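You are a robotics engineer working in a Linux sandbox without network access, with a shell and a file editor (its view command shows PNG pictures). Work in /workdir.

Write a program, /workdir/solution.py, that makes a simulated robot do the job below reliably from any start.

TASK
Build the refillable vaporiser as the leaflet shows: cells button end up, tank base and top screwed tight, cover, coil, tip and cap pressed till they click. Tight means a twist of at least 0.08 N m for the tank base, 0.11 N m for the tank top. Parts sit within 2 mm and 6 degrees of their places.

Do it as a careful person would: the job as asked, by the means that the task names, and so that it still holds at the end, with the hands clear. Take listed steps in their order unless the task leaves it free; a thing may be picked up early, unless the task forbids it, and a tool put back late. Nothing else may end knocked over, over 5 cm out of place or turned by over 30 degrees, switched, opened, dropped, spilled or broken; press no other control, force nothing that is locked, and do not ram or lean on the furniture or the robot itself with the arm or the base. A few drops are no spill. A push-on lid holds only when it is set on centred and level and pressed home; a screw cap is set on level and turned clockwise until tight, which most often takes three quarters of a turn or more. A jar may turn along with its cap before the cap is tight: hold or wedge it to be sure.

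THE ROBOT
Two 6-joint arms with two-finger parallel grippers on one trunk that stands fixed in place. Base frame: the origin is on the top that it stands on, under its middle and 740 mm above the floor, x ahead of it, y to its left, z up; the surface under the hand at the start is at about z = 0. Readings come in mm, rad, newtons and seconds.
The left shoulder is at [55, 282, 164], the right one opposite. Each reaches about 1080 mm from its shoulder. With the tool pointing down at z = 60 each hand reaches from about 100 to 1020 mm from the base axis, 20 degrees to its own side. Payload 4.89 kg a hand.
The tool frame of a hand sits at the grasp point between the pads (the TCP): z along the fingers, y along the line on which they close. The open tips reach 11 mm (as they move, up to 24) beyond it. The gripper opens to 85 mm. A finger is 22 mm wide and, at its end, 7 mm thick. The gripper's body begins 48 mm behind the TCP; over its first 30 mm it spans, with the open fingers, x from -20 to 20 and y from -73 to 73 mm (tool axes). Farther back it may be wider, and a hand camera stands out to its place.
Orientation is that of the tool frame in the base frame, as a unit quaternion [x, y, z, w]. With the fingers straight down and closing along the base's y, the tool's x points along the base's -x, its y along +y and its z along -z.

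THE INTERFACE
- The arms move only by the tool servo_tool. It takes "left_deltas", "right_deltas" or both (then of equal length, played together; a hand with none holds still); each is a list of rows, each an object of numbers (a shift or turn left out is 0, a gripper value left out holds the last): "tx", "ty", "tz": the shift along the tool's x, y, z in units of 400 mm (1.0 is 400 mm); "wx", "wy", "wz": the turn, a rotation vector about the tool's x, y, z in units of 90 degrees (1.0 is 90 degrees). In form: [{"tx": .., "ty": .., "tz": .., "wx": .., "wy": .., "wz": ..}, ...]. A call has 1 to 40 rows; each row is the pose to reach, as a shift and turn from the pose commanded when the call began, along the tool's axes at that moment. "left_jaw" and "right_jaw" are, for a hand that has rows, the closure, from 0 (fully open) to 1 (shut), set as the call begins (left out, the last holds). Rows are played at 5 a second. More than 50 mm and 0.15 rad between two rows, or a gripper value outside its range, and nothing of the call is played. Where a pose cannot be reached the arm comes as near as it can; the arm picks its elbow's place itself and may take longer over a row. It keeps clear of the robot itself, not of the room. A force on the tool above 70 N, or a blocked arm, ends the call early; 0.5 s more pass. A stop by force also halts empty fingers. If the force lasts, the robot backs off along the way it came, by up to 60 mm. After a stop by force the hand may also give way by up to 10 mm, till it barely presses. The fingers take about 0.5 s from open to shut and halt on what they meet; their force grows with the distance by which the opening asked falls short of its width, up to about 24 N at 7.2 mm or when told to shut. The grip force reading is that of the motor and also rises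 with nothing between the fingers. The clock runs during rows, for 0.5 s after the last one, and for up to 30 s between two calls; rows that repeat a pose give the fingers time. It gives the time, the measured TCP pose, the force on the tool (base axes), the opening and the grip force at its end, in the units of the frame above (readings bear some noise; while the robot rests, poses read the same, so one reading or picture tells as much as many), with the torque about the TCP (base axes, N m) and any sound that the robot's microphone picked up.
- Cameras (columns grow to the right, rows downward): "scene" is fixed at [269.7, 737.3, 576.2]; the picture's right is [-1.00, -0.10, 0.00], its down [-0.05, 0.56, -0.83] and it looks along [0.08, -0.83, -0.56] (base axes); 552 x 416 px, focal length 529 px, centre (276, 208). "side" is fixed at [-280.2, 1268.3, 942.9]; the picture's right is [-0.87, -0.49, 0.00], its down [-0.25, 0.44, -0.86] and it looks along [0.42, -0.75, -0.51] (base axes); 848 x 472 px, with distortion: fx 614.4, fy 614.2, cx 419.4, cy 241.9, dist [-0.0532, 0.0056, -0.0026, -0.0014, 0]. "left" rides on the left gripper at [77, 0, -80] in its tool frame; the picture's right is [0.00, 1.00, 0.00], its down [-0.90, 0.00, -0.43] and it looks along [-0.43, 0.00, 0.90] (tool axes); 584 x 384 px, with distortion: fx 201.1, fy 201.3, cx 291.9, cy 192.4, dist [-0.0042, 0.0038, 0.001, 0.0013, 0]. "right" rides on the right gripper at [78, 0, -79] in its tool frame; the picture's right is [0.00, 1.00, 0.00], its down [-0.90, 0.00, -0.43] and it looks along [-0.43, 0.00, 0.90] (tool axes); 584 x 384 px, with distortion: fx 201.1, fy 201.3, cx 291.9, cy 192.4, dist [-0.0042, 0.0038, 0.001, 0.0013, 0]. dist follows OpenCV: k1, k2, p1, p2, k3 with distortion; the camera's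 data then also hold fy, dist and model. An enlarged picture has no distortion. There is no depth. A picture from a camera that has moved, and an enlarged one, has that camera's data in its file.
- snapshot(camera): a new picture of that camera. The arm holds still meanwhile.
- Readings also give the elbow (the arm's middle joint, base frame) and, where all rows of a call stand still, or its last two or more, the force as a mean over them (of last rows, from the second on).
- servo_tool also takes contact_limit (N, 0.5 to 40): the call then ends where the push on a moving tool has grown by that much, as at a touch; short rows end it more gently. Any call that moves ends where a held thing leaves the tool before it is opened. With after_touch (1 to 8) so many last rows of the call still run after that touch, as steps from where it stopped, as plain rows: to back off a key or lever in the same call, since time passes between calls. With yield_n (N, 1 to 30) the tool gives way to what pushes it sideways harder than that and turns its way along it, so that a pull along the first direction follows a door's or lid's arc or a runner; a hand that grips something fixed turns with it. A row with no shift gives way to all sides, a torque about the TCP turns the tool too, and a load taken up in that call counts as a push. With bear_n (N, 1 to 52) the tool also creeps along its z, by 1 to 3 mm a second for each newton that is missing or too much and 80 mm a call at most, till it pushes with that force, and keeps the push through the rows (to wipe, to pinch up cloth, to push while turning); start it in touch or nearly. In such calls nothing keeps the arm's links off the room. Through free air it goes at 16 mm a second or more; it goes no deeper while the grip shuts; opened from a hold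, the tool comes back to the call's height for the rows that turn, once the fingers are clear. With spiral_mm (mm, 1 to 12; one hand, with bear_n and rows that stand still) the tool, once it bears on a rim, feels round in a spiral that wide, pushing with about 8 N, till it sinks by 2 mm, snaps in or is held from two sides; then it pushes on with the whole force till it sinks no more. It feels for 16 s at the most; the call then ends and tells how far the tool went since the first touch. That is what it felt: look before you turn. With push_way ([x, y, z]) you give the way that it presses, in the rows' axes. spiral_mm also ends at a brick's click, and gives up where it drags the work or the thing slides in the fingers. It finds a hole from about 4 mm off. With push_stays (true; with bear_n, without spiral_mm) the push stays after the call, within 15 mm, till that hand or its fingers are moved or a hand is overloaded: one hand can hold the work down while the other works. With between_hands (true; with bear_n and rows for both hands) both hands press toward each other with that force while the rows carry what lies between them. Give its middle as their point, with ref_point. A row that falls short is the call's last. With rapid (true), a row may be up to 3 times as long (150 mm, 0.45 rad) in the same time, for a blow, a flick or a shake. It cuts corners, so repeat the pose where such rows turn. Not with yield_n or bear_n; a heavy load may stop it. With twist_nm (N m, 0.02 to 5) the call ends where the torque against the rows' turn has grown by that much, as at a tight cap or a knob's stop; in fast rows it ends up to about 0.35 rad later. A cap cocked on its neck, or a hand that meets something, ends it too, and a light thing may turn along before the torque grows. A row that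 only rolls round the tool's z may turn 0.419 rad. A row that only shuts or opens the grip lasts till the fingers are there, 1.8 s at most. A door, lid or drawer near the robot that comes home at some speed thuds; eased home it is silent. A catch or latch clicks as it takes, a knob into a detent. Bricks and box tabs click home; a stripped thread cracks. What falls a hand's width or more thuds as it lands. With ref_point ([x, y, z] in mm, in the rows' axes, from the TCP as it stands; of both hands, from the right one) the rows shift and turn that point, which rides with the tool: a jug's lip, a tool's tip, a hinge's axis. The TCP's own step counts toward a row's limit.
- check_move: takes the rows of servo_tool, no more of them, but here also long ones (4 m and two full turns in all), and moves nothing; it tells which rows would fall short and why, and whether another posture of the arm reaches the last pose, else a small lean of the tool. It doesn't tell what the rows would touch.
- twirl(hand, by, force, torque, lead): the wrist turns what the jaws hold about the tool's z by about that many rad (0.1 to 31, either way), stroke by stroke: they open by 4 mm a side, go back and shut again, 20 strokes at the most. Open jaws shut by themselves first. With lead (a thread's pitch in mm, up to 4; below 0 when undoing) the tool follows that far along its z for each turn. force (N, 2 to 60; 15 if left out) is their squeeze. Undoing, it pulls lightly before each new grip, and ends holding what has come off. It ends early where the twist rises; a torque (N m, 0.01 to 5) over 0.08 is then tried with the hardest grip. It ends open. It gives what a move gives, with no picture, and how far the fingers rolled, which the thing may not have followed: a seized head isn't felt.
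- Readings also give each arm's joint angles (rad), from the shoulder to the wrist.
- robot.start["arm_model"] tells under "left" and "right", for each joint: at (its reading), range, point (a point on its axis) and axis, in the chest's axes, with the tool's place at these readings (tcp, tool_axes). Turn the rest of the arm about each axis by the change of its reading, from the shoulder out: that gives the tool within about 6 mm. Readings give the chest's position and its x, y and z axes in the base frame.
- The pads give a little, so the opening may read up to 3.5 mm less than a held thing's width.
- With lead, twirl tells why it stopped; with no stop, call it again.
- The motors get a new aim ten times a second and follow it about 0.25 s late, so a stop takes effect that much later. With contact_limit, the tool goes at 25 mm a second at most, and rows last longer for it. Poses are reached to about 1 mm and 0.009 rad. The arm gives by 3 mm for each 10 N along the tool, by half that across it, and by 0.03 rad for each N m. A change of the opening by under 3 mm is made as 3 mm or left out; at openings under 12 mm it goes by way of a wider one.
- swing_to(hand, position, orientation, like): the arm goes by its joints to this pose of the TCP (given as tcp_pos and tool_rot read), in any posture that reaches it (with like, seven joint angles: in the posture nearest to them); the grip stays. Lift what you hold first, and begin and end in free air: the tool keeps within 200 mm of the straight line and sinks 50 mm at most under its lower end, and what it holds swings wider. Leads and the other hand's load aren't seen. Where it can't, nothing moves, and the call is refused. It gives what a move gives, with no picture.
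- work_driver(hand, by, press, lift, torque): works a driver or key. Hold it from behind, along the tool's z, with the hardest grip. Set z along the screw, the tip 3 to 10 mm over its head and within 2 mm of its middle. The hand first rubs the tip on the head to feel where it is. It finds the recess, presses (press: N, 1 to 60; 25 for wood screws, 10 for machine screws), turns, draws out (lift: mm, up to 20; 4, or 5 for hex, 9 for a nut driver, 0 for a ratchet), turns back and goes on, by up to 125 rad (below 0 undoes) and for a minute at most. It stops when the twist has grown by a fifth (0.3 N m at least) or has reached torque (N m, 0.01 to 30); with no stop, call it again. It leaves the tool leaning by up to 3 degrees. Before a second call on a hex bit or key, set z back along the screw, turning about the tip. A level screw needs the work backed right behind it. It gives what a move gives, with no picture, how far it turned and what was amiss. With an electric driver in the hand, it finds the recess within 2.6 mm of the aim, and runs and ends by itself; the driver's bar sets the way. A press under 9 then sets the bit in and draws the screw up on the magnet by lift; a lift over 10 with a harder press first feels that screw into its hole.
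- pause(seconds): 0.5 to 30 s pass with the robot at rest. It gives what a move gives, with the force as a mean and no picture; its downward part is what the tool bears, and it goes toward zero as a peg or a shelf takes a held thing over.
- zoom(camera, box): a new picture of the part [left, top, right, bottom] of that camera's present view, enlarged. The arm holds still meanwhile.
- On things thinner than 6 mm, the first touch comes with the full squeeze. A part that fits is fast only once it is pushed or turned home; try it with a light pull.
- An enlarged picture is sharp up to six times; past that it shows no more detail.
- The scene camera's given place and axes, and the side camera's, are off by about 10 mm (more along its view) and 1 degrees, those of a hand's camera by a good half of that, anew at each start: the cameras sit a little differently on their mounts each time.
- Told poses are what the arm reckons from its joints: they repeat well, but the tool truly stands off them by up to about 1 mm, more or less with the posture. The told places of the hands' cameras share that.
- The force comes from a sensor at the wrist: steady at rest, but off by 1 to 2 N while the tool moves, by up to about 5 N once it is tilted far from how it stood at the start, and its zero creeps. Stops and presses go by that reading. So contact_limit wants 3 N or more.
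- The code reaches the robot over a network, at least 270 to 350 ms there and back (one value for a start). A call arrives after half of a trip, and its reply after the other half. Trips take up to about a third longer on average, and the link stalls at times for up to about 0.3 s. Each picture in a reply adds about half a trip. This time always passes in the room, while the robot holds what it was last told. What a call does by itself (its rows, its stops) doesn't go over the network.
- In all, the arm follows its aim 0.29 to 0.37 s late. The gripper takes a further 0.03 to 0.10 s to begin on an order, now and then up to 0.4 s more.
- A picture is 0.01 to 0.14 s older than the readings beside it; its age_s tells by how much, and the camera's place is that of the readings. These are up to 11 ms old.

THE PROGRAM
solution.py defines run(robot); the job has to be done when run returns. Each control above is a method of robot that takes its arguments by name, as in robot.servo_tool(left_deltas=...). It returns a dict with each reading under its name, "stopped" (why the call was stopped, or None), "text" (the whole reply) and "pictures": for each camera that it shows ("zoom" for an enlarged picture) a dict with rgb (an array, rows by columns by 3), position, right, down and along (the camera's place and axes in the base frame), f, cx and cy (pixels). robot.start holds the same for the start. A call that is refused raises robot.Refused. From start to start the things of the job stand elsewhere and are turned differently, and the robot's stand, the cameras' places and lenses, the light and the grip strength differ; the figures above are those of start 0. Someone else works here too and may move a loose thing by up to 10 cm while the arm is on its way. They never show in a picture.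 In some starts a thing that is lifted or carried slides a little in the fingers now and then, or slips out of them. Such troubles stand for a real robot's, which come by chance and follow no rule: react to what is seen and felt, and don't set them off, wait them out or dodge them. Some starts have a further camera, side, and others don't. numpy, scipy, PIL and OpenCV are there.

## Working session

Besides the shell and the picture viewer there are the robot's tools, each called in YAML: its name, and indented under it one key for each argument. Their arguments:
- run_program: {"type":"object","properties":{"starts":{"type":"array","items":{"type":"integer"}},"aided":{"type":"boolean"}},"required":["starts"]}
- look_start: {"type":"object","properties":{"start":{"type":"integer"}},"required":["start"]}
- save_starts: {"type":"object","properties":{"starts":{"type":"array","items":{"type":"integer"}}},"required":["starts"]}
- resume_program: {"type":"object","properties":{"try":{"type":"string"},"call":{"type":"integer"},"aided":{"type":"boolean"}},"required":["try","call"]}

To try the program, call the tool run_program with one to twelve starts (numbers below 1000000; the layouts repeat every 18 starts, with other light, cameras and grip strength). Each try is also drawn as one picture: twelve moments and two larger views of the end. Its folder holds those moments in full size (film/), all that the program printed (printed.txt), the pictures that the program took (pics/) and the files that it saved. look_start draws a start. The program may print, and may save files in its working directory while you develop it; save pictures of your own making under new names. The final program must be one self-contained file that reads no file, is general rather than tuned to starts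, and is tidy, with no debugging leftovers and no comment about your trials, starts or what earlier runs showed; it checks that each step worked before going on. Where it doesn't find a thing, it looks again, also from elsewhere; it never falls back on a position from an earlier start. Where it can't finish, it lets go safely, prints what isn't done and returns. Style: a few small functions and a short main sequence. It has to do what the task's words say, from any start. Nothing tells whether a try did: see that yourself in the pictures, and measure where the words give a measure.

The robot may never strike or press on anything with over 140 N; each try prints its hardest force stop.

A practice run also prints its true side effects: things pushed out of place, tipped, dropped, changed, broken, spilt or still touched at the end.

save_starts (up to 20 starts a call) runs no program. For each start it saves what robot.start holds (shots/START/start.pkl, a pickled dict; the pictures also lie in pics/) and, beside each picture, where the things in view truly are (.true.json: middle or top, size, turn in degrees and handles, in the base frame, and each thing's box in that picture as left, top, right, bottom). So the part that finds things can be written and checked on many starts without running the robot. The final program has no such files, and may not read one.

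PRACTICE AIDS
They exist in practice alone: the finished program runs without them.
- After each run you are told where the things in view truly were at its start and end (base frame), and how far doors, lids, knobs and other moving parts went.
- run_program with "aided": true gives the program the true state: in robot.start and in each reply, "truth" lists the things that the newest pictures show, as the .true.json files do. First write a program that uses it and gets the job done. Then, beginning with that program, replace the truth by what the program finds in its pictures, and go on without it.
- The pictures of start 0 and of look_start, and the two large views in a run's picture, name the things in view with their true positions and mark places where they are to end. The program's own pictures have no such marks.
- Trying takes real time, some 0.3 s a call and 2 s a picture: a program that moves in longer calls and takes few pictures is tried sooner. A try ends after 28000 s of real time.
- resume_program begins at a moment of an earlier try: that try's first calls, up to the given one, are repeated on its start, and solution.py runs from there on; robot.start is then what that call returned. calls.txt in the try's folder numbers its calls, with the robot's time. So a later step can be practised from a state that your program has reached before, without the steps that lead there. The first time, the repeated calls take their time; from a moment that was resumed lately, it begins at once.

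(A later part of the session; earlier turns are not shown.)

```bash
cd /workdir && ls && wc -l src/*.py
```

```text
dev
layouts.py
pics
runs
shots
solution.py
src
start0
   88 src/10_geometry.py
  236 src/20_parts.py
   86 src/30_arm.py
  262 src/40_vision.py
   84 src/45_chart.py
  217 src/50_motion.py
  201 src/60_planning.py
  124 src/70_looking.py
  199 src/80_skills.py
   94 src/90_main.py
 1591 total
```

```bash
cd /workdir && cat src/10_geometry.py src/20_parts.py src/30_arm.py
```

```text
"""Builds the refillable vaporiser of the leaflet. Lengths are in mm, angles in rad."""
import copy
import itertools
import re
from dataclasses import dataclass, field
from functools import cached_property

import cv2
import numpy as np
from numpy.linalg import inv, norm
from scipy import ndimage
from scipy.optimize import least_squares
from scipy.spatial import cKDTree
from scipy.spatial.transform import Rotation

X, Y, Z = np.eye(3)
DEG = np.pi / 180


class Setback(Exception):
    """A step went wrong in a way that a new look and a new try may mend."""


# ------------------------------------------------------------------ geometry

def vec(*values):
    return np.array(values, float)


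def unit(v):
    return v / (norm(v, axis=-1, keepdims=True) + 1e-12)


def turn(rotation_vector):
    return cv2.Rodrigues(np.asarray(rotation_vector, float))[0]


def rotation_vector(R):
    return Rotation.from_matrix(R).as_rotvec()


def angle_between(a, b):
    return np.arccos(np.clip(unit(a) @ unit(b), -1, 1))


def pose(place=(0, 0, 0), axes=np.eye(3)):
    T = np.eye(4)
    T[:3, :3], T[:3, 3] = axes, place
    return T


def carry(T, points):
    return points @ T[:3, :3].T + T[:3, 3]


def shifted(T, shift):
    return pose(shift) @ T


def turned(T, rotation, pivot):
    return pose(pivot, turn(rotation)) @ pose(-pivot) @ T


def heading(yaw, pitch=0.0):
    """Axes of a tool that points down and leans by pitch, its camera trailing."""
    return turn(yaw * Z) @ turn(-pitch * Y) @ np.diag([-1.0, 1.0, -1.0])


def yaw_of(direction):
    return np.arctan2(direction[1], direction[0])


def circle(count):
    return np.arange(count) * 2 * np.pi / count


def thinned(rows, count):
    """At most so many of the rows, spread evenly but without a pattern."""
    return rows[(np.arange(count) * 0.618034 % 1 * len(rows)).astype(int)] if len(rows) > count else rows


def between(a, b, step, turn_step=0.13):
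    """Poses on the straight way from a to b, without a."""
    shift, rotation = b[:3, 3] - a[:3, 3], rotation_vector(b[:3, :3] @ a[:3, :3].T)
    count = int(max(norm(shift) / step, norm(rotation) / turn_step)) + 1
    return [pose(a[:3, 3] + k * shift, turn(k * rotation) @ a[:3, :3]) for k in np.arange(1, count + 1) / count]


# --------------------------------------------------------------------- parts

class Turned:
    """A solid of revolution. Outside and bore are lists of (radius, height), from below upward."""

    def __init__(self, outside, bore=((0, 0),), at=(0, 0, 0), opaque=True):
        self.outside, self.bore, self.at, self.opaque = vec(*outside), vec(*bore), vec(*at), opaque

    def raised(self, shift):
        return Turned(self.outside, self.bore, self.at + shift, self.opaque)

    def contains(self, points):
        p = points - self.at
        r, z = np.hypot(p[..., 0], p[..., 1]), p[..., 2]
        outer = np.interp(z, self.outside[:, 1], self.outside[:, 0], left=0, right=0)
        return (r < outer) & (r >= np.interp(z, self.bore[:, 1], self.bore[:, 0]))

    def lines(self, eye):
        """Its circles, and its flanks as seen from the eye, as lists of points."""
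        found = []
        for r, z in np.vstack([self.outside, self.bore]):
            a = np.linspace(0, 2 * np.pi, int(6 * r) + 1)
            found.append(np.c_[r * np.cos(a), r * np.sin(a), np.full(len(a), z)])
        eye = eye - self.at
        for (r0, z0), (r1, z1) in zip(self.outside, self.outside[1:]):
            if z1 - z0 > 1.5 and r0 == r1 and r0 < norm(eye[:2]):
                for a in yaw_of(eye) + np.arccos(r0 / norm(eye[:2])) * vec(1, -1):
                    found.append(np.linspace(*(vec(r0 * np.cos(a), r0 * np.sin(a), z) for z in (z0, z1)), int(z1 - z0) + 1))
        return [line + self.at for line in found]

    def skin(self):
        heights = np.union1d(self.outside[:, 1], np.arange(self.outside[0, 1], self.outside[-1, 1], 3))
        rings = np.vstack([self.outside, np.c_[np.interp(heights, self.outside[:, 1], self.outside[:, 0]), heights]])
        return self.at + vec(*[(r * np.cos(a), r * np.sin(a), z) for r, z in rings for a in circle(24)])


class Block:
    """A box between two corners."""
    opaque = True

    def __init__(self, low, high):
        self.low, self.high = vec(*low), vec(*high)

    def raised(self, shift):
        return Block(self.low + shift, self.high + shift)

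    def contains(self, points):
        return ((points > self.low) & (points < self.high)).all(-1)

    def lines(self, eye):
        corners = np.unique(vec(*itertools.product(*zip(self.low, self.high))), axis=0)
        return [np.linspace(a, b, int(norm(a - b) / 1.5) + 2)
                for a, b in itertools.combinations(corners, 2) if (a != b).sum() == 1]

    def skin(self):
        grid = vec(*itertools.product(*(np.linspace(a, b, int((b - a) / 3) + 2) for a, b in zip(self.low, self.high))))
        return grid[~self.contains(grid)]


def ring(inner, outer, height, chamfer):
    return Turned([(outer - chamfer, 0), (outer, chamfer), (outer, height - chamfer), (outer - chamfer, height)],
                  [(inner + chamfer, 0), (inner, chamfer), (inner, height - chamfer), (inner + chamfer, height)])


class Mark:
    """The rim of a hole in a block: a circle, or a slot where it is stretched along x."""
    opaque = False

    def __init__(self, radius, at, stretch=0.0):
        self.radius, self.at, self.stretch = radius, vec(*at), stretch

    def raised(self, shift):
        return Mark(self.radius, self.at + shift, self.stretch)

    def contains(self, points):
        return np.zeros(points.shape[:-1], bool)

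    def lines(self, eye):
        a = np.linspace(-np.pi / 2, np.pi / 2, int(3 * self.radius) + 1)
        half = np.c_[self.stretch + self.radius * np.cos(a), self.radius * np.sin(a), 0 * a]
        half = np.vstack([half, np.linspace(half[-1], -half[0], int(2 * self.stretch) + 1)[1:]])
        return [self.at + half, self.at - half]

    def skin(self):
        return np.zeros((0, 3))


def outline(pieces, eye, screens=()):
    """The edge points of a shape that the eye can see, and their directions."""
    lines = [line for piece in pieces for line in piece.lines(eye) if len(line) > 1]
    points = np.vstack([(line[1:] + line[:-1]) / 2 for line in lines])
    ways = unit(np.vstack([np.diff(line, axis=0) for line in lines]))
    rays = points[:, None] + unit(eye - points)[:, None] * np.geomspace(0.5, 120, 34)[:, None]
    hidden = np.zeros(len(points), bool)
    for piece, into in [(piece, np.eye(4)) for piece in pieces] + list(screens):
        if piece.opaque:
            hidden |= piece.contains(carry(into, rays)).any(1)
    return points[~hidden], ways[~hidden]


@dataclass(eq=False)
class Part:
    """A part of the kit. Its frame lies at the middle of its foot, z up as it is built in."""
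    name: str
    pieces: list
    colour: str
    seat: tuple = (0, 0, 0)         # where its foot ends, in the body's frame
    width: float = 0                # between the pads
    grip: float = 0                 # height of the fingertips over its foot
    squeeze: float = 9              # by how much the jaws are asked to undercut the width
    slack: float = 3                # how far over its seat it may rest once it has entered
    tamp: float = 0                 # the jaws' opening for pressing it down
    clicks: bool = False
    twist: float = 0                # N m to screw it to
    tilts: tuple = (0, 90, 180)     # degrees, at which it can rest on the bench
    post: float = 0                 # height of the post that it is stored on
    patches: tuple = ()             # (colour, block) where it has another colour
    place: np.ndarray = None        # its pose on the bench, once it is found
    measured: bool = False          # whether that pose is from a close look
    laid: bool = False              # whether it lies on its seat
    mistaken: list = field(default_factory=list)        # places where it seemed to be and wasn't

    def __post_init__(self):
        self.skin = np.vstack([piece.skin() for piece in self.pieces])
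        self.height = self.skin[:, 2].max()
        self.middle = Z * self.height / 2
        self.size = norm(self.skin - self.middle, axis=1).max()
        self.round = not isinstance(self.pieces[0], Block)
        self.seat = vec(*self.seat)
        self.headings = 24 if self.seat[0] == STACK else 2      # at which the fingers can bring it to its seat
        self.silhouettes = {}

    def absorb(self, part):
        self.pieces = self.pieces + [piece.raised(part.seat) for piece in part.pieces]
        self.__post_init__()

    def contains(self, points):
        return np.any([piece.contains(points) for piece in self.pieces], 0)

    def gripped_at(self):
        return (self.grip + fingertip(self.width)) * Z

    def girth(self):
        """Points a millimetre apart on its axis, or on that of its first block, where it is widest."""
        first = self.pieces[0]
        if not self.round:
            return (first.low + first.high) * (.5, .5, 0) + np.arange(first.high[2])[:, None] * Z
        widest = first.outside[first.outside[:, 0] == first.outside[:, 0].max(), 1]
        return np.arange(widest.min(), widest.max() + .1)[:, None] * Z

    def top(self):
        return carry(self.place, self.skin)[:, 2].max()

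    def outposts(self, T):
        """A few points of its skin, at the pose T."""
        return carry(T, thinned(self.skin, 40))

    def resting(self, spot, axes, level=0.0):
        """Its pose with these axes and its middle over the spot."""
        T = pose(vec(*spot[:2], 0) - axes @ self.middle, axes)
        return shifted(T, (level - carry(T, self.skin)[:, 2].min()) * Z)

    def rests(self, spot):
        """The ways in which it may rest at a spot."""
        ways = [(0, 0, self.post)] * (self.post > 0)
        for tilt in self.tilts:
            count = 1 if self.round and tilt % 180 == 0 else 12 if self.size < 30 else 24
            ways += [(yaw, tilt * DEG, 0) for yaw in circle(count)]
        return [self.resting(spot, turn(yaw * Z) @ turn(tilt * (Y if self.round else X)), level) for yaw, tilt, level in ways]

    def looks(self, eye):
        """For each colour that the eye should see on it, that colour's weight and points; and points just beside it."""
        yaw = yaw_of(eye)
        key = round(angle_between(eye - self.middle, Z), 1), 0 if self.round else round(yaw * 6) / 6
        if key not in self.silhouettes:
            self.silhouettes[key] = self.silhouette(turn(key[1] * Z) @ turn(key[0] * Y))
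        groups, beside = self.silhouettes[key]
        spin = turn((key[1] - yaw) * self.round * Z)
        return [(colour, weight, group @ spin) for colour, weight, group in groups], beside @ spin

    def silhouette(self, axes):
        steps = np.linspace(-1.25, 1.25, 41) * self.size
        plane = steps[:, None, None] * axes[:, 0] + steps[:, None] * axes[:, 1]
        depths = np.linspace(-self.size, self.size, 60)[:, None]
        rays = self.middle + plane[:, :, None] + unit(plane - 260 * axes[:, 2])[:, :, None] * depths
        inside = self.contains(rays)
        hit = inside.any(2)
        points = rays[hit][np.arange(hit.sum()), inside[hit].argmax(1)]
        colours = np.full(len(points), self.colour, object)
        for colour, block in self.patches:
            colours[block.contains(points)] = colour
        groups = [(colour, np.sqrt(count), thinned(points[colours == colour], 40))
                  for colour in sorted(set(colours) - {None}) if (count := (colours == colour).sum()) > 3]
        beside = ndimage.binary_dilation(hit, iterations=3) & ~ndimage.binary_dilation(hit, iterations=2)
        return groups, thinned(self.middle + plane[beside], 40)


def band(colour, low, high):
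    return colour, Block((-50, -50, low), (50, 50, high))


BAYS, STACK = (-28.0, -4.5), 25.8


def make_kit():
    """The body, and the other parts in the leaflet's order."""
    body = [Block((-42, -16, 0), (9, 16, 60)), Block((9.6, -16, 0), (42, 16, 76)),
            Mark(11, (STACK, 0, 76)), Mark(5.1, (STACK, 0, 76))] + [Mark(10.5, (x, 0, 60)) for x in BAYS]
    cell = [Turned([(8.3, 0), (9, .7), (9, 53.5), (9, 59.5), (9, 63.2), (8.3, 64), (7, 64), (4, 64), (4, 65)])]
    cover = [Block((-25.4, -16, 0), (25.4, 16, 14.5)), Block((-24.5, -15.1, 15.4), (24.5, 15.1, 15.4)), Mark(11, (0, 0, 0), stretch=11.8)]
    base = [Turned([(2.4, 0), (3.1, .7), (3.1, 4.5), (15, 4.5), (15, 14), (14.5, 14.5), (12.5, 14.5), (12.5, 21.1), (11.4, 21.5),
                    (11.4, 29.6), (10.5, 30.5)], [(0, 19), (6.2, 19), (6.2, 29.4), (7.3, 30.5)])]
    coil = [Turned([(5.2, 0), (6, .8), (6, 3.3), (6, 4.3), (6, 7), (6, 26), (5.1, 27)], [(0, 20), (3.1, 20), (3.1, 27)])]
    tube = [Turned([(14, 0), (14, 26)], [(11.6, 0), (11.6, 26)], opaque=False)]
    top = [Turned([(9, 0), (9, 8.5), (11.4, 8.5), (11.4, 12), (15, 12), (15, 23.4), (14.4, 24)],
                  [(7.2, 0), (6.2, 1), (6.2, 9), (0, 9), (0, 17), (5.2, 17), (5.2, 22.9), (6.3, 24)])]
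    tip = [Turned([(4.3, 0), (5, .7), (5, 6), (7.5, 6), (7.5, 21.2), (6.7, 22)], [(2.6, 0), (2.6, 21.1), (3.5, 22)])]
    cap = [Turned([(10.25, 0), (10.25, 12.6), (8.8, 14)], [(7.8, 0), (7.8, 12), (0, 12)])]
    cells = [Part(name, cell, "green", (x, 0, 6.3), 18, 55, patches=[band("dark", 53.5, 59.5), band(None, 62, 66)])
             for name, x in zip(("first cell", "second cell"), BAYS)]
    return [
        Part("body", body, "dark", tilts=(0,), patches=[("red", Block((-50, -50, -1), (9, 50, 60))), band(None, 76.5, 200)]),
        *cells,
        Part("cover", cover, "dark", (-16.5, 0, 60), 32, 4, slack=4, clicks=True),
        Part("tank base", base, "grey", (STACK, 0, 71.5), 25, 15.5, slack=6, twist=.15, tilts=(0, 21, 90, 103, 180),
             patches=[band("yellow", -1, 4.4)]),
        Part("air ring", [ring(12.8, 15.3, 7, .5)], "yellow", (STACK, 0, 86), 30.6, 1.2, tamp=26.5, tilts=(0,), post=14),
        Part("coil", coil, "grey", (STACK, 0, 92), 12, 13, slack=4, clicks=True, patches=[band("yellow", -1, 7)]),
        Part("seal ring", [ring(11.6, 14.4, 3.6, .9)], "orange", (STACK, 0, 93), 28.8, 0, squeeze=1.5, slack=4,
             tamp=25.5, tilts=(0,), post=14),
        Part("tube", tube, "glass", (STACK, 0, 96.6), 28, 12, tamp=20, tilts=(0, 90), patches=[band("table", -1, 25)]),
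        Part("tank top", top, "dark", (STACK, 0, 111), 30, 13, slack=7, twist=.17, tilts=(0, 63, 90, 180)),
        Part("drip tip", tip, "grey", (STACK, 0, 129), 15, 9, slack=4, clicks=True),
        Part("dust cap", cap, "yellow", (STACK, 0, 140), 20.5, 3, squeeze=2.5, slack=6, clicks=True)]


# ------------------------------------------------------- the arms' geometry

SHOULDER = vec(60, -420, 164)
JOINT_LOW = vec(-2.9, -1.55, 0.25, -1.05, 0.35, -2.98)
JOINT_HIGH = vec(2.9, 1.85, 2.74, 4.65, 2.75, 2.98)
MAST = np.array([(0, 0, 15, 58), (0, 0, 55, 45), (60, -420, 0, 76), (60, 420, 0, 76)] + [(x, 0, 88, 30) for x in range(-110, 51, 20)]
                + [(-0.25 * (z - 90), 0, z, 26) for z in range(110, 1000, 25)], float)


def arm_spheres(joints, side):
    """For rows of joint angles: spheres (x, y, z, radius) that fill the arm, and the tool's poses."""
    pan, lift, elbow, wrist, bend, roll = (angle[:, None] for angle in np.atleast_2d(joints).T)
    out, inward = np.cos(pan) * X + np.sin(pan) * Y, np.cos(pan) * Y - np.sin(pan) * X
    droop = lift + elbow - wrist
    link = np.cos(droop) * out - np.sin(droop) * Z
    along = np.sin(bend) * np.cross(inward, link) + np.cos(bend) * inward
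    across = -np.cos(roll) * link - np.sin(roll) * np.cross(along, link)
    upper = 425 * (np.sin(lift) * out + np.cos(lift) * Z)
    fore = 392 * (np.sin(lift + elbow) * out + np.cos(lift + elbow) * Z)
    knee = SHOULDER + 7 * inward + upper
    hub = knee + fore + 127 * inward + 100 * link
    spheres = ([(SHOULDER + k * inward, 66) for k in (0, 70, 140)] + [(SHOULDER - 90 * Z + 0 * out, 64)]
               + [(SHOULDER + 138 * inward + k * upper, 56) for k in np.arange(1, 8) / 8]
               + [(knee + k * inward, 61) for k in (5, 70, 135)] + [(knee + k * fore, 45) for k in np.arange(1, 9) / 9]
               + [(knee + fore + k * inward, 47) for k in (-15, 35, 85, 130)] + [(hub - k * link, 47) for k in (50, 120)]
               + [(hub + k * along, 46) for k in (-15, 35, 85)])
    mirror = vec(1, -side, 1)
    tool = np.tile(np.eye(4), (len(out), 1, 1))
    tool[:, :3, 0], tool[:, :3, 2], tool[:, :3, 3] = across * mirror, along * mirror, (hub + 242 * along) * mirror
    tool[:, :3, 1] = np.cross(tool[:, :3, 2], tool[:, :3, 0])
    return np.stack([np.c_[at * mirror, np.full(len(out), r)] for at, r in spheres], 1), tool


def joints_for(tool, side, limited=True):
    """The joint angles (elbow up) for a pose of the tool, or None."""
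    mirror = vec(1, -side, 1)
    across, along = tool[:3, 0] * mirror, tool[:3, 2] * mirror
    hub = tool[:3, 3] * mirror - 242 * along - SHOULDER
    reach = np.sqrt(max(hub[0] ** 2 + hub[1] ** 2 - 134 ** 2, 0))
    pan = yaw_of(hub) - np.arctan2(134, reach)
    out, inward = vec(np.cos(pan), np.sin(pan), 0), vec(-np.sin(pan), np.cos(pan), 0)
    droop = np.arctan2(-along @ out, -along[2])
    link = np.cos(droop) * out - np.sin(droop) * Z
    far, high = reach - 100 * np.cos(droop), hub[2] + 100 * np.sin(droop)
    elbow = np.arccos(np.clip((far ** 2 + high ** 2 - 425 ** 2 - 392 ** 2) / (2 * 425 * 392), -1, 1))
    lift = np.arctan2(far, high) - np.arctan2(392 * np.sin(elbow), 425 + 392 * np.cos(elbow))
    roll = np.arctan2(-across @ np.cross(along, link), -across @ link)
    joints = vec(pan, lift, elbow, lift + elbow - droop, angle_between(along, inward), roll)
    return joints if not limited or (reach > 60 and (joints > JOINT_LOW).all() and (joints < JOINT_HIGH).all()) else None


def fingertip(opening):
    """How far the fingertips reach beyond the grasp point."""
    return np.sqrt(57.5 ** 2 - (opening / 2 - 5.7) ** 2) - 33


def pad_spheres(opening):
    return vec(*[(x, side * (opening / 2 + 3.4), fingertip(opening) - back, 3.8)
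                 for x in (-7.5, -2.5, 2.5, 7.5) for side in (-1, 1) for back in (3.5, 9, 15, 24, 33)])


def hand_spheres(opening):
    """Camera, palm and finger links, in the tool's frame."""
    y, z = opening / 2, fingertip(opening)
    half = ([(0, 25, -68, 24), (0, 54, -84, 22)] + [(x, y + 10, z - back, 6) for x in (-3, 3) for back in (19, 27, 35)]
            + [(0, y + 16 + k * (40 - y), z - 48 - k * (z + 16), 16) for k in (0, .33, .67, 1)]
            + [(x, y + 8, z - 52, 13) for x in (-8, 8)])
    return vec((83, 0, -92, 33), (50, 0, -125, 18), (0, 0, -120, 44), (0, 0, -88, 40),
               *half, *[(x, -y, z, r) for x, y, z, r in half])


def finger_blocks(opening):
    y, z = opening / 2, fingertip(opening)
    return [Block((-11.5, low, -60), (11.5, low + 12, z + .5)) for low in (y - .3, -y - 11.7)]


def spheres_at(tools, spheres):
    places = np.einsum("nij,kj->nki", tools[:, :3, :3], spheres[:, :3]) + tools[:, None, :3, 3]
    return np.dstack([places, np.broadcast_to(spheres[:, 3], places.shape[:2])])


def gap_between(a, b):
    """The least gap between two sets of spheres, for each row."""
    return (norm(a[..., :, None, :3] - b[..., None, :, :3], axis=-1) - a[..., :, None, 3] - b[..., None, :, 3]).min((-1, -2))
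```

```bash
cd /workdir && cat src/40_vision.py src/45_chart.py
```

```text
# ------------------------------------------------------------------ pictures

LENS_LEAN = 25.5 * DEG
LOOKING_DISTANCE, LOOKING_OPENING = 215, 45
NOMINAL_MOUNT = pose((77, 0, -80), turn(-LENS_LEAN * Y) @ turn(np.pi / 2 * Z))
HUES = {"red": (-34, 16), "orange": (-4, 9), "yellow": (18, 11), "green": (125, 28)}     # degrees: middle, half width


def ramp(value, nothing, all_of_it):
    return np.clip((value - nothing) / (all_of_it - nothing), 0, 1)


def sample(image, pixels):
    flat = np.resize(pixels.astype(np.float32).reshape(-1, 2), (pixels.size // 2048 + 1, 1024, 2))
    values = cv2.remap(image, flat, None, cv2.INTER_LINEAR, borderMode=cv2.BORDER_REPLICATE)
    return values.reshape(-1, *image.shape[2:])[:pixels.size // 2].reshape(*pixels.shape[:-1], *image.shape[2:])


def tints(rgb):
    """How warm, how green and how light each pixel is. The first two don't change with the exposure."""
    red, green, blue = np.moveaxis(np.log(cv2.GaussianBlur(np.float32(rgb), (0, 0), 0.8) + 10), -1, 0)
    return red - blue, green - (red + blue) / 2, (red + green + blue) / 3


def colour_maps(rgb, table_tint, pixels_per_mm):
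    """For each colour's name, how clearly each pixel shows it, from 0 to 1."""
    warm, green, light = tints(rgb)
    hue, vivid = np.arctan2(green, warm) / DEG, ramp(np.hypot(warm, green), .15, .3)
    maps = {name: vivid * ramp(abs(hue - middle), half + 3, half - 3) for name, (middle, half) in HUES.items()}
    table = ramp(warm / table_tint[0], .5, .7) * ramp(abs(green - table_tint[1]), .16, .1) * ramp(light, 3.4, 3.7)
    blurred = cv2.GaussianBlur(light, (0, 0), max(0.8, 0.5 * pixels_per_mm))
    window, fringe = (np.ones((int(mm * pixels_per_mm) | 1,) * 2, np.uint8) for mm in (7, 5))
    ridge = cv2.morphologyEx(blurred, cv2.MORPH_TOPHAT, window)
    glass = ramp(ridge, .025, .08) * (cv2.erode(table, fringe) > .3)
    grey = np.clip(1 - table - sum(maps.values()), 0, 1)
    lighter = light - np.percentile(light[table >= min(table.max(), .9)], 70)
    dark = np.maximum(grey * ramp(lighter, .3, .1), ramp(lighter, -.6, -.9) * (1 - maps["green"]) * (1 - maps["red"]))
    maps.update(table=table, glass=glass, grey=grey, dark=dark)
    return {name: np.uint8(255 * values) for name, values in maps.items()}


class View:
    """A picture from a hand's camera, with the robot as it stood at that time."""

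    def __init__(self, picture, hand):
        self.rgb, self.focal = np.asarray(picture["rgb"]), picture["f"]
        self.centre = vec(picture["cx"], picture["cy"]) - 0.5
        self.hand, self.tool, self.opening, self.grasp = hand, hand.tool, hand.opening, hand.grasp
        self.screens = np.vstack([hand.spheres(), hand.other.spheres(), MAST])
        self.size = vec(*self.rgb.shape[1::-1])
        self.blurs = {}

    @property
    def camera(self):
        return self.tool @ self.hand.mount

    @cached_property
    def maps(self):
        return colour_maps(self.rgb, self.hand.bench.tint, self.focal / max(self.camera[2, 3], 200))

    @cached_property
    def unscreened(self):
        """A coarse mask of the pixels in which the robot doesn't show."""
        grid = np.moveaxis(np.mgrid[0:self.size[1]:4, 0:self.size[0]:4][::-1], 0, -1)
        rays = unit(np.dstack([(grid - self.centre) / self.focal, np.ones(grid.shape[:2])]))
        middles, radii = carry(inv(self.camera), self.screens[:, :3]), self.screens[:, 3] + 3
        outside = norm(middles, axis=1) > radii + 5
        limits = np.sqrt(norm(middles[outside], axis=1) ** 2 - radii[outside] ** 2)
        return np.float32((rays @ middles[outside].T < limits).all(-1))

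    def screen(self, spheres=np.zeros((0, 4))):
        """Adds spheres through which it doesn't see, and has the mask drawn anew."""
        self.screens = np.vstack([self.screens, spheres])
        vars(self).pop("unscreened", None)

    def pixels(self, in_camera):
        return self.centre + self.focal * in_camera[..., :2] / np.maximum(in_camera[..., 2:], 1)

    def project(self, points):
        return self.pixels(carry(inv(self.camera), points))

    def shows(self, pixels):
        return ((pixels > 1) & (pixels < self.size - 2)).all(-1)

    def shows_freely(self, pixels):
        return self.shows(pixels) & (sample(self.unscreened, pixels / 4) > .9)

    def share(self, colour, pixels):
        return sample(self.maps[colour], pixels) / np.float32(255)

    def colours(self, pixels, blur):
        if blur not in self.blurs:
            self.blurs[blur] = cv2.GaussianBlur(np.sqrt(self.rgb + np.float32(8)) * 20, (0, 0), blur)
        return sample(self.blurs[blur], pixels)

    def trace(self, pieces, in_camera):
        """The visible edge points of a shape, their pixels and their normals in the picture."""
        in_tool = self.hand.mount @ in_camera
        screens = [(block, in_tool) for block in finger_blocks(self.opening)]
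        if self.grasp is not None and self.grasp.part.pieces is not pieces:
            screens += [(piece, inv(self.grasp.hold) @ in_tool) for piece in self.grasp.part.pieces]
        points, ways = outline(pieces, inv(in_camera)[:3, 3], screens)
        pixels = self.pixels(carry(in_camera, points))
        normals = unit(self.pixels(carry(in_camera, points + 0.1 * ways)) - pixels)[:, ::-1] * (1, -1)
        return points, pixels, normals

    def nearest_edges(self, pixels, normals, reach):
        """How far along each normal the nearest clear edge lies, and how clear it is (0 to 1)."""
        steps = np.arange(-reach - 1, reach + 1.1, 0.5)
        rays = pixels[:, None] + normals[:, None] * steps[:, None]
        profile = sum(self.colours(rays + k * normals[:, None, ::-1] * (1, -1), 1.0) for k in (-1.5, 0, 1.5)) / 3
        slope = norm(profile[:, 2:] - profile[:, :-2], axis=2)
        before, at, after, steps = slope[:, :-2], slope[:, 1:-1], slope[:, 2:], steps[2:-2]
        clear = ((at >= before) & (at > after)) * at ** 2 / (at ** 2 + 9)
        best = np.arange(len(at)), np.argmax(clear * at ** 0.25 * np.exp(-(steps / reach) ** 2), 1)
        finer = 0.25 * (after - before)[best] / np.maximum((2 * at - before - after)[best], 1e-6)
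        return steps[best[1]] + np.clip(finer, -.25, .25), clear[best] * self.shows(pixels)


# ------------------------------------------------------------ fitting shapes

class Sight:
    """How a part at about a given pose should show in a view. It rates stacks of poses near that one, from 0 to 1."""

    def __init__(self, view, part, T):
        self.view, self.part, self.in_camera = view, part, inv(view.camera) @ T

    @cached_property
    def edges(self):
        points, _, normals = self.view.trace(self.part.pieces, self.in_camera)
        return thinned(points, 120), thinned(normals, 120)

    @cached_property
    def looks(self):
        return self.part.looks(inv(self.in_camera)[:3, 3])

    def pixels(self, points, poses):
        poses = inv(self.view.camera) @ poses
        return self.view.pixels(points @ poses[:, :3, :3].transpose(0, 2, 1) + poses[:, None, :3, 3])

    def rate_edges(self, poses, grain):
        points, normals = self.edges
        if len(points) < 10:
            return np.zeros(len(poses))
        pixels = self.pixels(points, poses)
        blur = max(1.0, round(0.5 * grain * self.view.focal / norm(self.in_camera[:3, 3])))
        across, along = (norm(self.view.colours(pixels + way * blur, blur) - self.view.colours(pixels - way * blur, blur), axis=-1)
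                         for way in (normals, normals[:, ::-1] * (1, -1)))
        return (np.maximum(across - along, 0) / (across + 6) * self.view.shows(pixels)).mean(1)

    def rate_colours(self, poses):
        def share(colour, points):
            return self.view.share(colour, self.pixels(points, poses)).mean(1)
        groups, beside = self.looks
        if not groups or not len(beside):
            return np.zeros(len(poses))
        logs = [np.log(share(colour, points) + .02) for colour, _, points in groups]
        within = np.exp(np.average(logs, 0, [weight for _, weight, _ in groups]))
        return within * (1 - share(self.part.colour, beside))


def around(T, pivot, reach, count, turns=(0,), axes=(X, Y)):
    """A stack of poses near T: shifted within reach along two axes, and turned about the third."""
    steps = np.linspace(-reach, reach, count)
    shifts = np.zeros((count * count, 4, 4))
    shifts[:, :3, 3] = vec(*itertools.product(steps, steps)) @ vec(*axes)
    return np.vstack([turned(T, angle * np.cross(*axes), carry(T, pivot)) + shifts for angle in turns])


def search(views, part, T, reach, turning=0.0, by_colour=True, axes=(X, Y)):
    """The pose near T, in the plane of two axes, at which the part's edges and colours fit best, and its rating."""
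    sights = [Sight(view, part, T) for view in views]
    while reach > 0.4:
        poses = around(T, part.middle, reach, 7, np.unique(np.linspace(-turning, turning, 5)), axes)
        ratings = np.mean([sight.rate_edges(poses, reach / 3) * (sight.rate_colours(poses) if by_colour else 1)
                           for sight in sights], 0)
        T, reach, turning = poses[ratings.argmax()], reach / 2.5, turning / 2.5
    return T, ratings.max()


def nudged(T, change, pivot=np.zeros(3)):
    """T after a shift and a turn (three numbers each, in the outer axes) about one of its own points."""
    return shifted(turned(T, change[3:6], carry(T, pivot)), change[:3])


def fit(views, part, guess, leeway, frame=np.eye(4), lowest=-1, pivot=None):
    """Lays the part's edges, from a height upward, on those of the pictures, within a leeway along the frame's axes.
    Returns its pose, and the share of its edges that the pictures bear out."""
    def placed(x):
        return frame @ nudged(inv(frame) @ guess, x * leeway, part.middle if pivot is None else pivot)

    def misfit(x):
        rows, T = [x], placed(x)
        for view, points, edges, normals, clear in matches:
            miss = ((view.project(carry(T, points)) - edges) * normals).sum(1)
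            rows.append(clear * miss / np.sqrt((1 + abs(miss)) * len(miss) / 150))
        return np.concatenate(rows)
    x = np.zeros(6)
    for reach in (6, 4, 2.5, 2):
        matches, borne = [], [[0]]
        for view in views:
            traced = view.trace(part.pieces, inv(view.camera) @ placed(x))
            points, pixels, normals = (rows[traced[0][:, 2] > lowest] for rows in traced)
            if len(points) > 10:
                offsets, clear = view.nearest_edges(pixels, normals, reach)
                matches.append((view, points, pixels + normals * offsets[:, None], normals, clear))
                borne.append(clear * (abs(offsets) < 1.3))
        x = least_squares(misfit, x, max_nfev=8).x
    return placed(x), np.concatenate(borne).mean()


def views_of(views, point, radius):
    """The views that show a ball round the point most nearly."""
    rim = point + radius * np.vstack([np.eye(3), -np.eye(3)])
    whole = [view for view in views if view.shows_freely(view.project(rim)).sum() >= 5]
    return sorted(whole, key=lambda view: norm(view.camera[:3, 3] - point))[:4]


def identify(views, part, spots, reach):
    """The ways in which the part may rest near one of the spots, with their ratings, best first."""
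    guesses = []
    for spot in spots:
        chosen = views_of(views, vec(*spot[:2], part.height / 2), part.size / 2)
        for T in part.rests(spot) if chosen else ():
            poses = around(T, part.middle, reach, int(np.clip(reach * 12 / part.size, 7, 17)) | 1)
            ratings = np.mean([Sight(view, part, T).rate_colours(poses) for view in chosen], 0)
            guesses.append((ratings.max() * len(chosen) / (len(chosen) + .7), poses[ratings.argmax()], chosen))
    guesses.sort(key=lambda guess: -guess[0])
    found, tried, axis = [], [], 2 if part.round else 0
    for first, T, chosen in guesses:
        alike = any(norm((T - S)[:2, 3]) < part.size / 2 and abs(T - S)[2].max() < .01 and T[:3, axis] @ S[:3, axis] > .9
                    for S in tried)
        if first > guesses[0][0] / 2.5 and not alike and len(tried) < 40:
            tried.append(T)
            upright = abs(T[2, 2]) > .99 and part.round
            T, rating = search(chosen, part, T, 3 + part.size / 12, 0 if upright else min(.3, 10 / part.size))
            doubts = sum(norm(T[:2, 3] - spot[:2]) < 20 for spot in part.mistaken) + 0.4 * (T[2, 2] < .99)
            found.append((T, rating * 0.6 ** doubts * len(chosen) / (len(chosen) + .7)))
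    return sorted(found, key=lambda pair: -pair[1]) or [(None, 0.0)]


def calibrate(hand, views, part, spot):
    """Finds how the camera sits on the hand, from where the views see the middle of a part that stands near the spot.
    Returns the part's pose and the number of views that agree on it."""
    def misfit(x, height):
        hand.mount = nudged(NOMINAL_MOUNT, x[:6] * vec(5, 5, 6, .01, .01, .01))
        misses = [(view.project(x[6:]) - pixel) / view.focal * 1e5 / norm(view.camera[:3, 3] - x[6:]) for view, pixel in seen]
        return np.r_[x[:6], np.ravel(misses) / np.sqrt(1 + np.ravel(misses) ** 2 / 8), (x[8] - height[0]) / height[1]]
    seen = []
    for view in views:
        T, rating = identify([view], part, [spot], 20)[0]
        if rating > .1:
            seen.append((view, view.project(carry(fit([view], part, T, vec(3, 3, 10, 0, 0, 0), view.camera)[0], part.middle))))
    x = least_squares(misfit, np.r_[np.zeros(6), spot[:2], 10], args=[(10, 30)]).x
    T = min(part.rests(x[6:]), key=lambda T: abs(carry(T, part.middle)[2] - x[8]))
    result = least_squares(misfit, x, args=[(carry(T, part.middle)[2], .3)])
    misses = misfit(result.x, (0, 1))[6:-1].reshape(-1, 2)
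    for view in views:
        view.screen()
    return shifted(T, (result.x[6:] - x[6:]) * (1, 1, 0)), (norm(misses, axis=1) < 1.6).sum()


# ------------------------------------------------------- charting the bench

def grid(step):
    """Points of the bench top, by x and y."""
    x, y = np.mgrid[-120:800:step, -760:640:step].astype(np.float32)
    return np.dstack([x, y, 0 * x])


def gather(views, colour, points):
    """For each view, how clearly it shows the colour at each point; NaN where it doesn't show the point."""
    shown = np.full((len(views), *points.shape[:-1]), np.nan, np.float32)
    for view, values in zip(views, shown):
        pixels = view.project(points)
        free = view.shows_freely(pixels)
        values[free] = view.share(colour, pixels[free])
    return shown


def table_tint(views):
    points = grid(10)[18:48, 45:105]
    pixels = [(view, (seen := view.project(points))[view.shows_freely(seen)]) for view in views]
    return np.median(np.vstack([sample(np.dstack(tints(view.rgb)[:2]), at) for view, at in pixels]), 0)


def table_behind(views, points):
    """How clearly any view sees the table through each point; NaN where none shows the point."""
    return np.fmax.reduce(gather(views, "table", points))


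def chart_room(bench, views):
    """Finds the bench's edges and the leaflets that lean on it."""
    top = grid(4)
    seen = table_behind(views, top)
    table = ndimage.binary_opening(seen > .5, np.ones((7, 7)))
    bench.front_edge = top[table.sum(1) > .6 * np.isfinite(seen).sum(1), 0, 0].min() + 8
    bench.back_wall = top[table.sum(1) > 10, 0, 0].max() - 12
    bench.right_wall = top[0, table.sum(0) > 10, 1].min() + 12
    holes = sum(table_behind(views, top + z * vec(BOARD_SLOPE, 0, 1)) > .5 for z in (15, 40, 70, 100, 140, 180))
    board = (table_behind(views, top + 2 * Z) < .5) & (holes < 2) & (top[..., 0] > 300)
    board = ndimage.binary_opening(board, np.ones((3, 5)))
    board = ndimage.binary_propagation(ndimage.binary_opening(board, np.ones((3, 45))), mask=board)
    edge = np.where(board, top[..., 0] - 3, 2000).min(0)
    edge[edge > ndimage.minimum_filter1d(edge, 41) + 40] = 2000       # shade beside a leaflet
    bench.rows, bench.board_edge = top[0, :, 1], ndimage.minimum_filter1d(edge, 7)


def distance_to(parts, points):
    """How far each point lies from the parts, seen from above."""
    shadows = [carry(part.place, part.skin)[:, :2] for part in parts if part.place is not None]
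    return cKDTree(np.vstack(shadows + [vec(0, 0)])).query(points[..., :2], distance_upper_bound=200)[0]


def chart_clutter(bench, views):
    """Finds what else stands on the bench, layer by layer: space is free where a view sees the table through it."""
    for view, part in itertools.product(views, bench.parts):
        if part.place is not None:
            view.screen(np.insert(part.outposts(part.place), 3, part.size / 6, axis=1))
    top, clutter = grid(4), []
    taken = (table_behind(views, top + 2 * Z) < .5) & bench.holds(top)
    from_robot = np.min([norm(top - foot * (1, 1, 0), axis=2) for foot in (0 * X, SHOULDER, SHOULDER * (1, -1, 1))], 0)
    posted = [part for part in bench.parts if part.post and part.place is not None and part.place[2, 3] > 5]
    allowed = (ndimage.binary_dilation(taken, iterations=3) & (from_robot > 115)
               & (distance_to(bench.parts, top) > 9) & (distance_to(posted, top) > 17))
    taken = ndimage.binary_opening(taken & allowed, np.ones((2, 2)))
    for height in (2, 8, 14, 20, 28, 38, 50, 65, 80, 95, 110, 125):
        taken = ndimage.binary_dilation(taken) & allowed
        taken[taken] = np.nan_to_num(table_behind(views, top[taken] + height * Z), nan=height < 25) < .5
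        clutter.append(top[taken] + height * Z)
    bench.clutter = np.vstack(clutter)


def likely_spots(bench, views, part, colour):
    """The places where the views agree on a patch of a colour of the part that no other part accounts for."""
    points = grid(3)
    spread = min(part.size / 2.2, 12) / 3
    score = np.zeros(points.shape[:2], np.float32)
    for height in {part.height if colour == "glass" else 8 if part.size < 50 else 30, part.post + 3 if part.post else 8}:
        shown = gather(views, colour, points + height * Z)
        mean = np.nansum(shown, 0) / (np.isfinite(shown).sum(0) + .5)
        score = np.maximum(score, ndimage.gaussian_filter(mean, spread) - ndimage.gaussian_filter(mean, 2.5 * spread))
    peaks = (score == ndimage.maximum_filter(score, 7)) & (score > 0.01) & bench.holds(points) & (points[..., 1] < 470)
    spots = points[peaks][np.argsort(-score[peaks])]
    return spots[distance_to([other for other in bench.parts if other is not part], spots) > 8]
```

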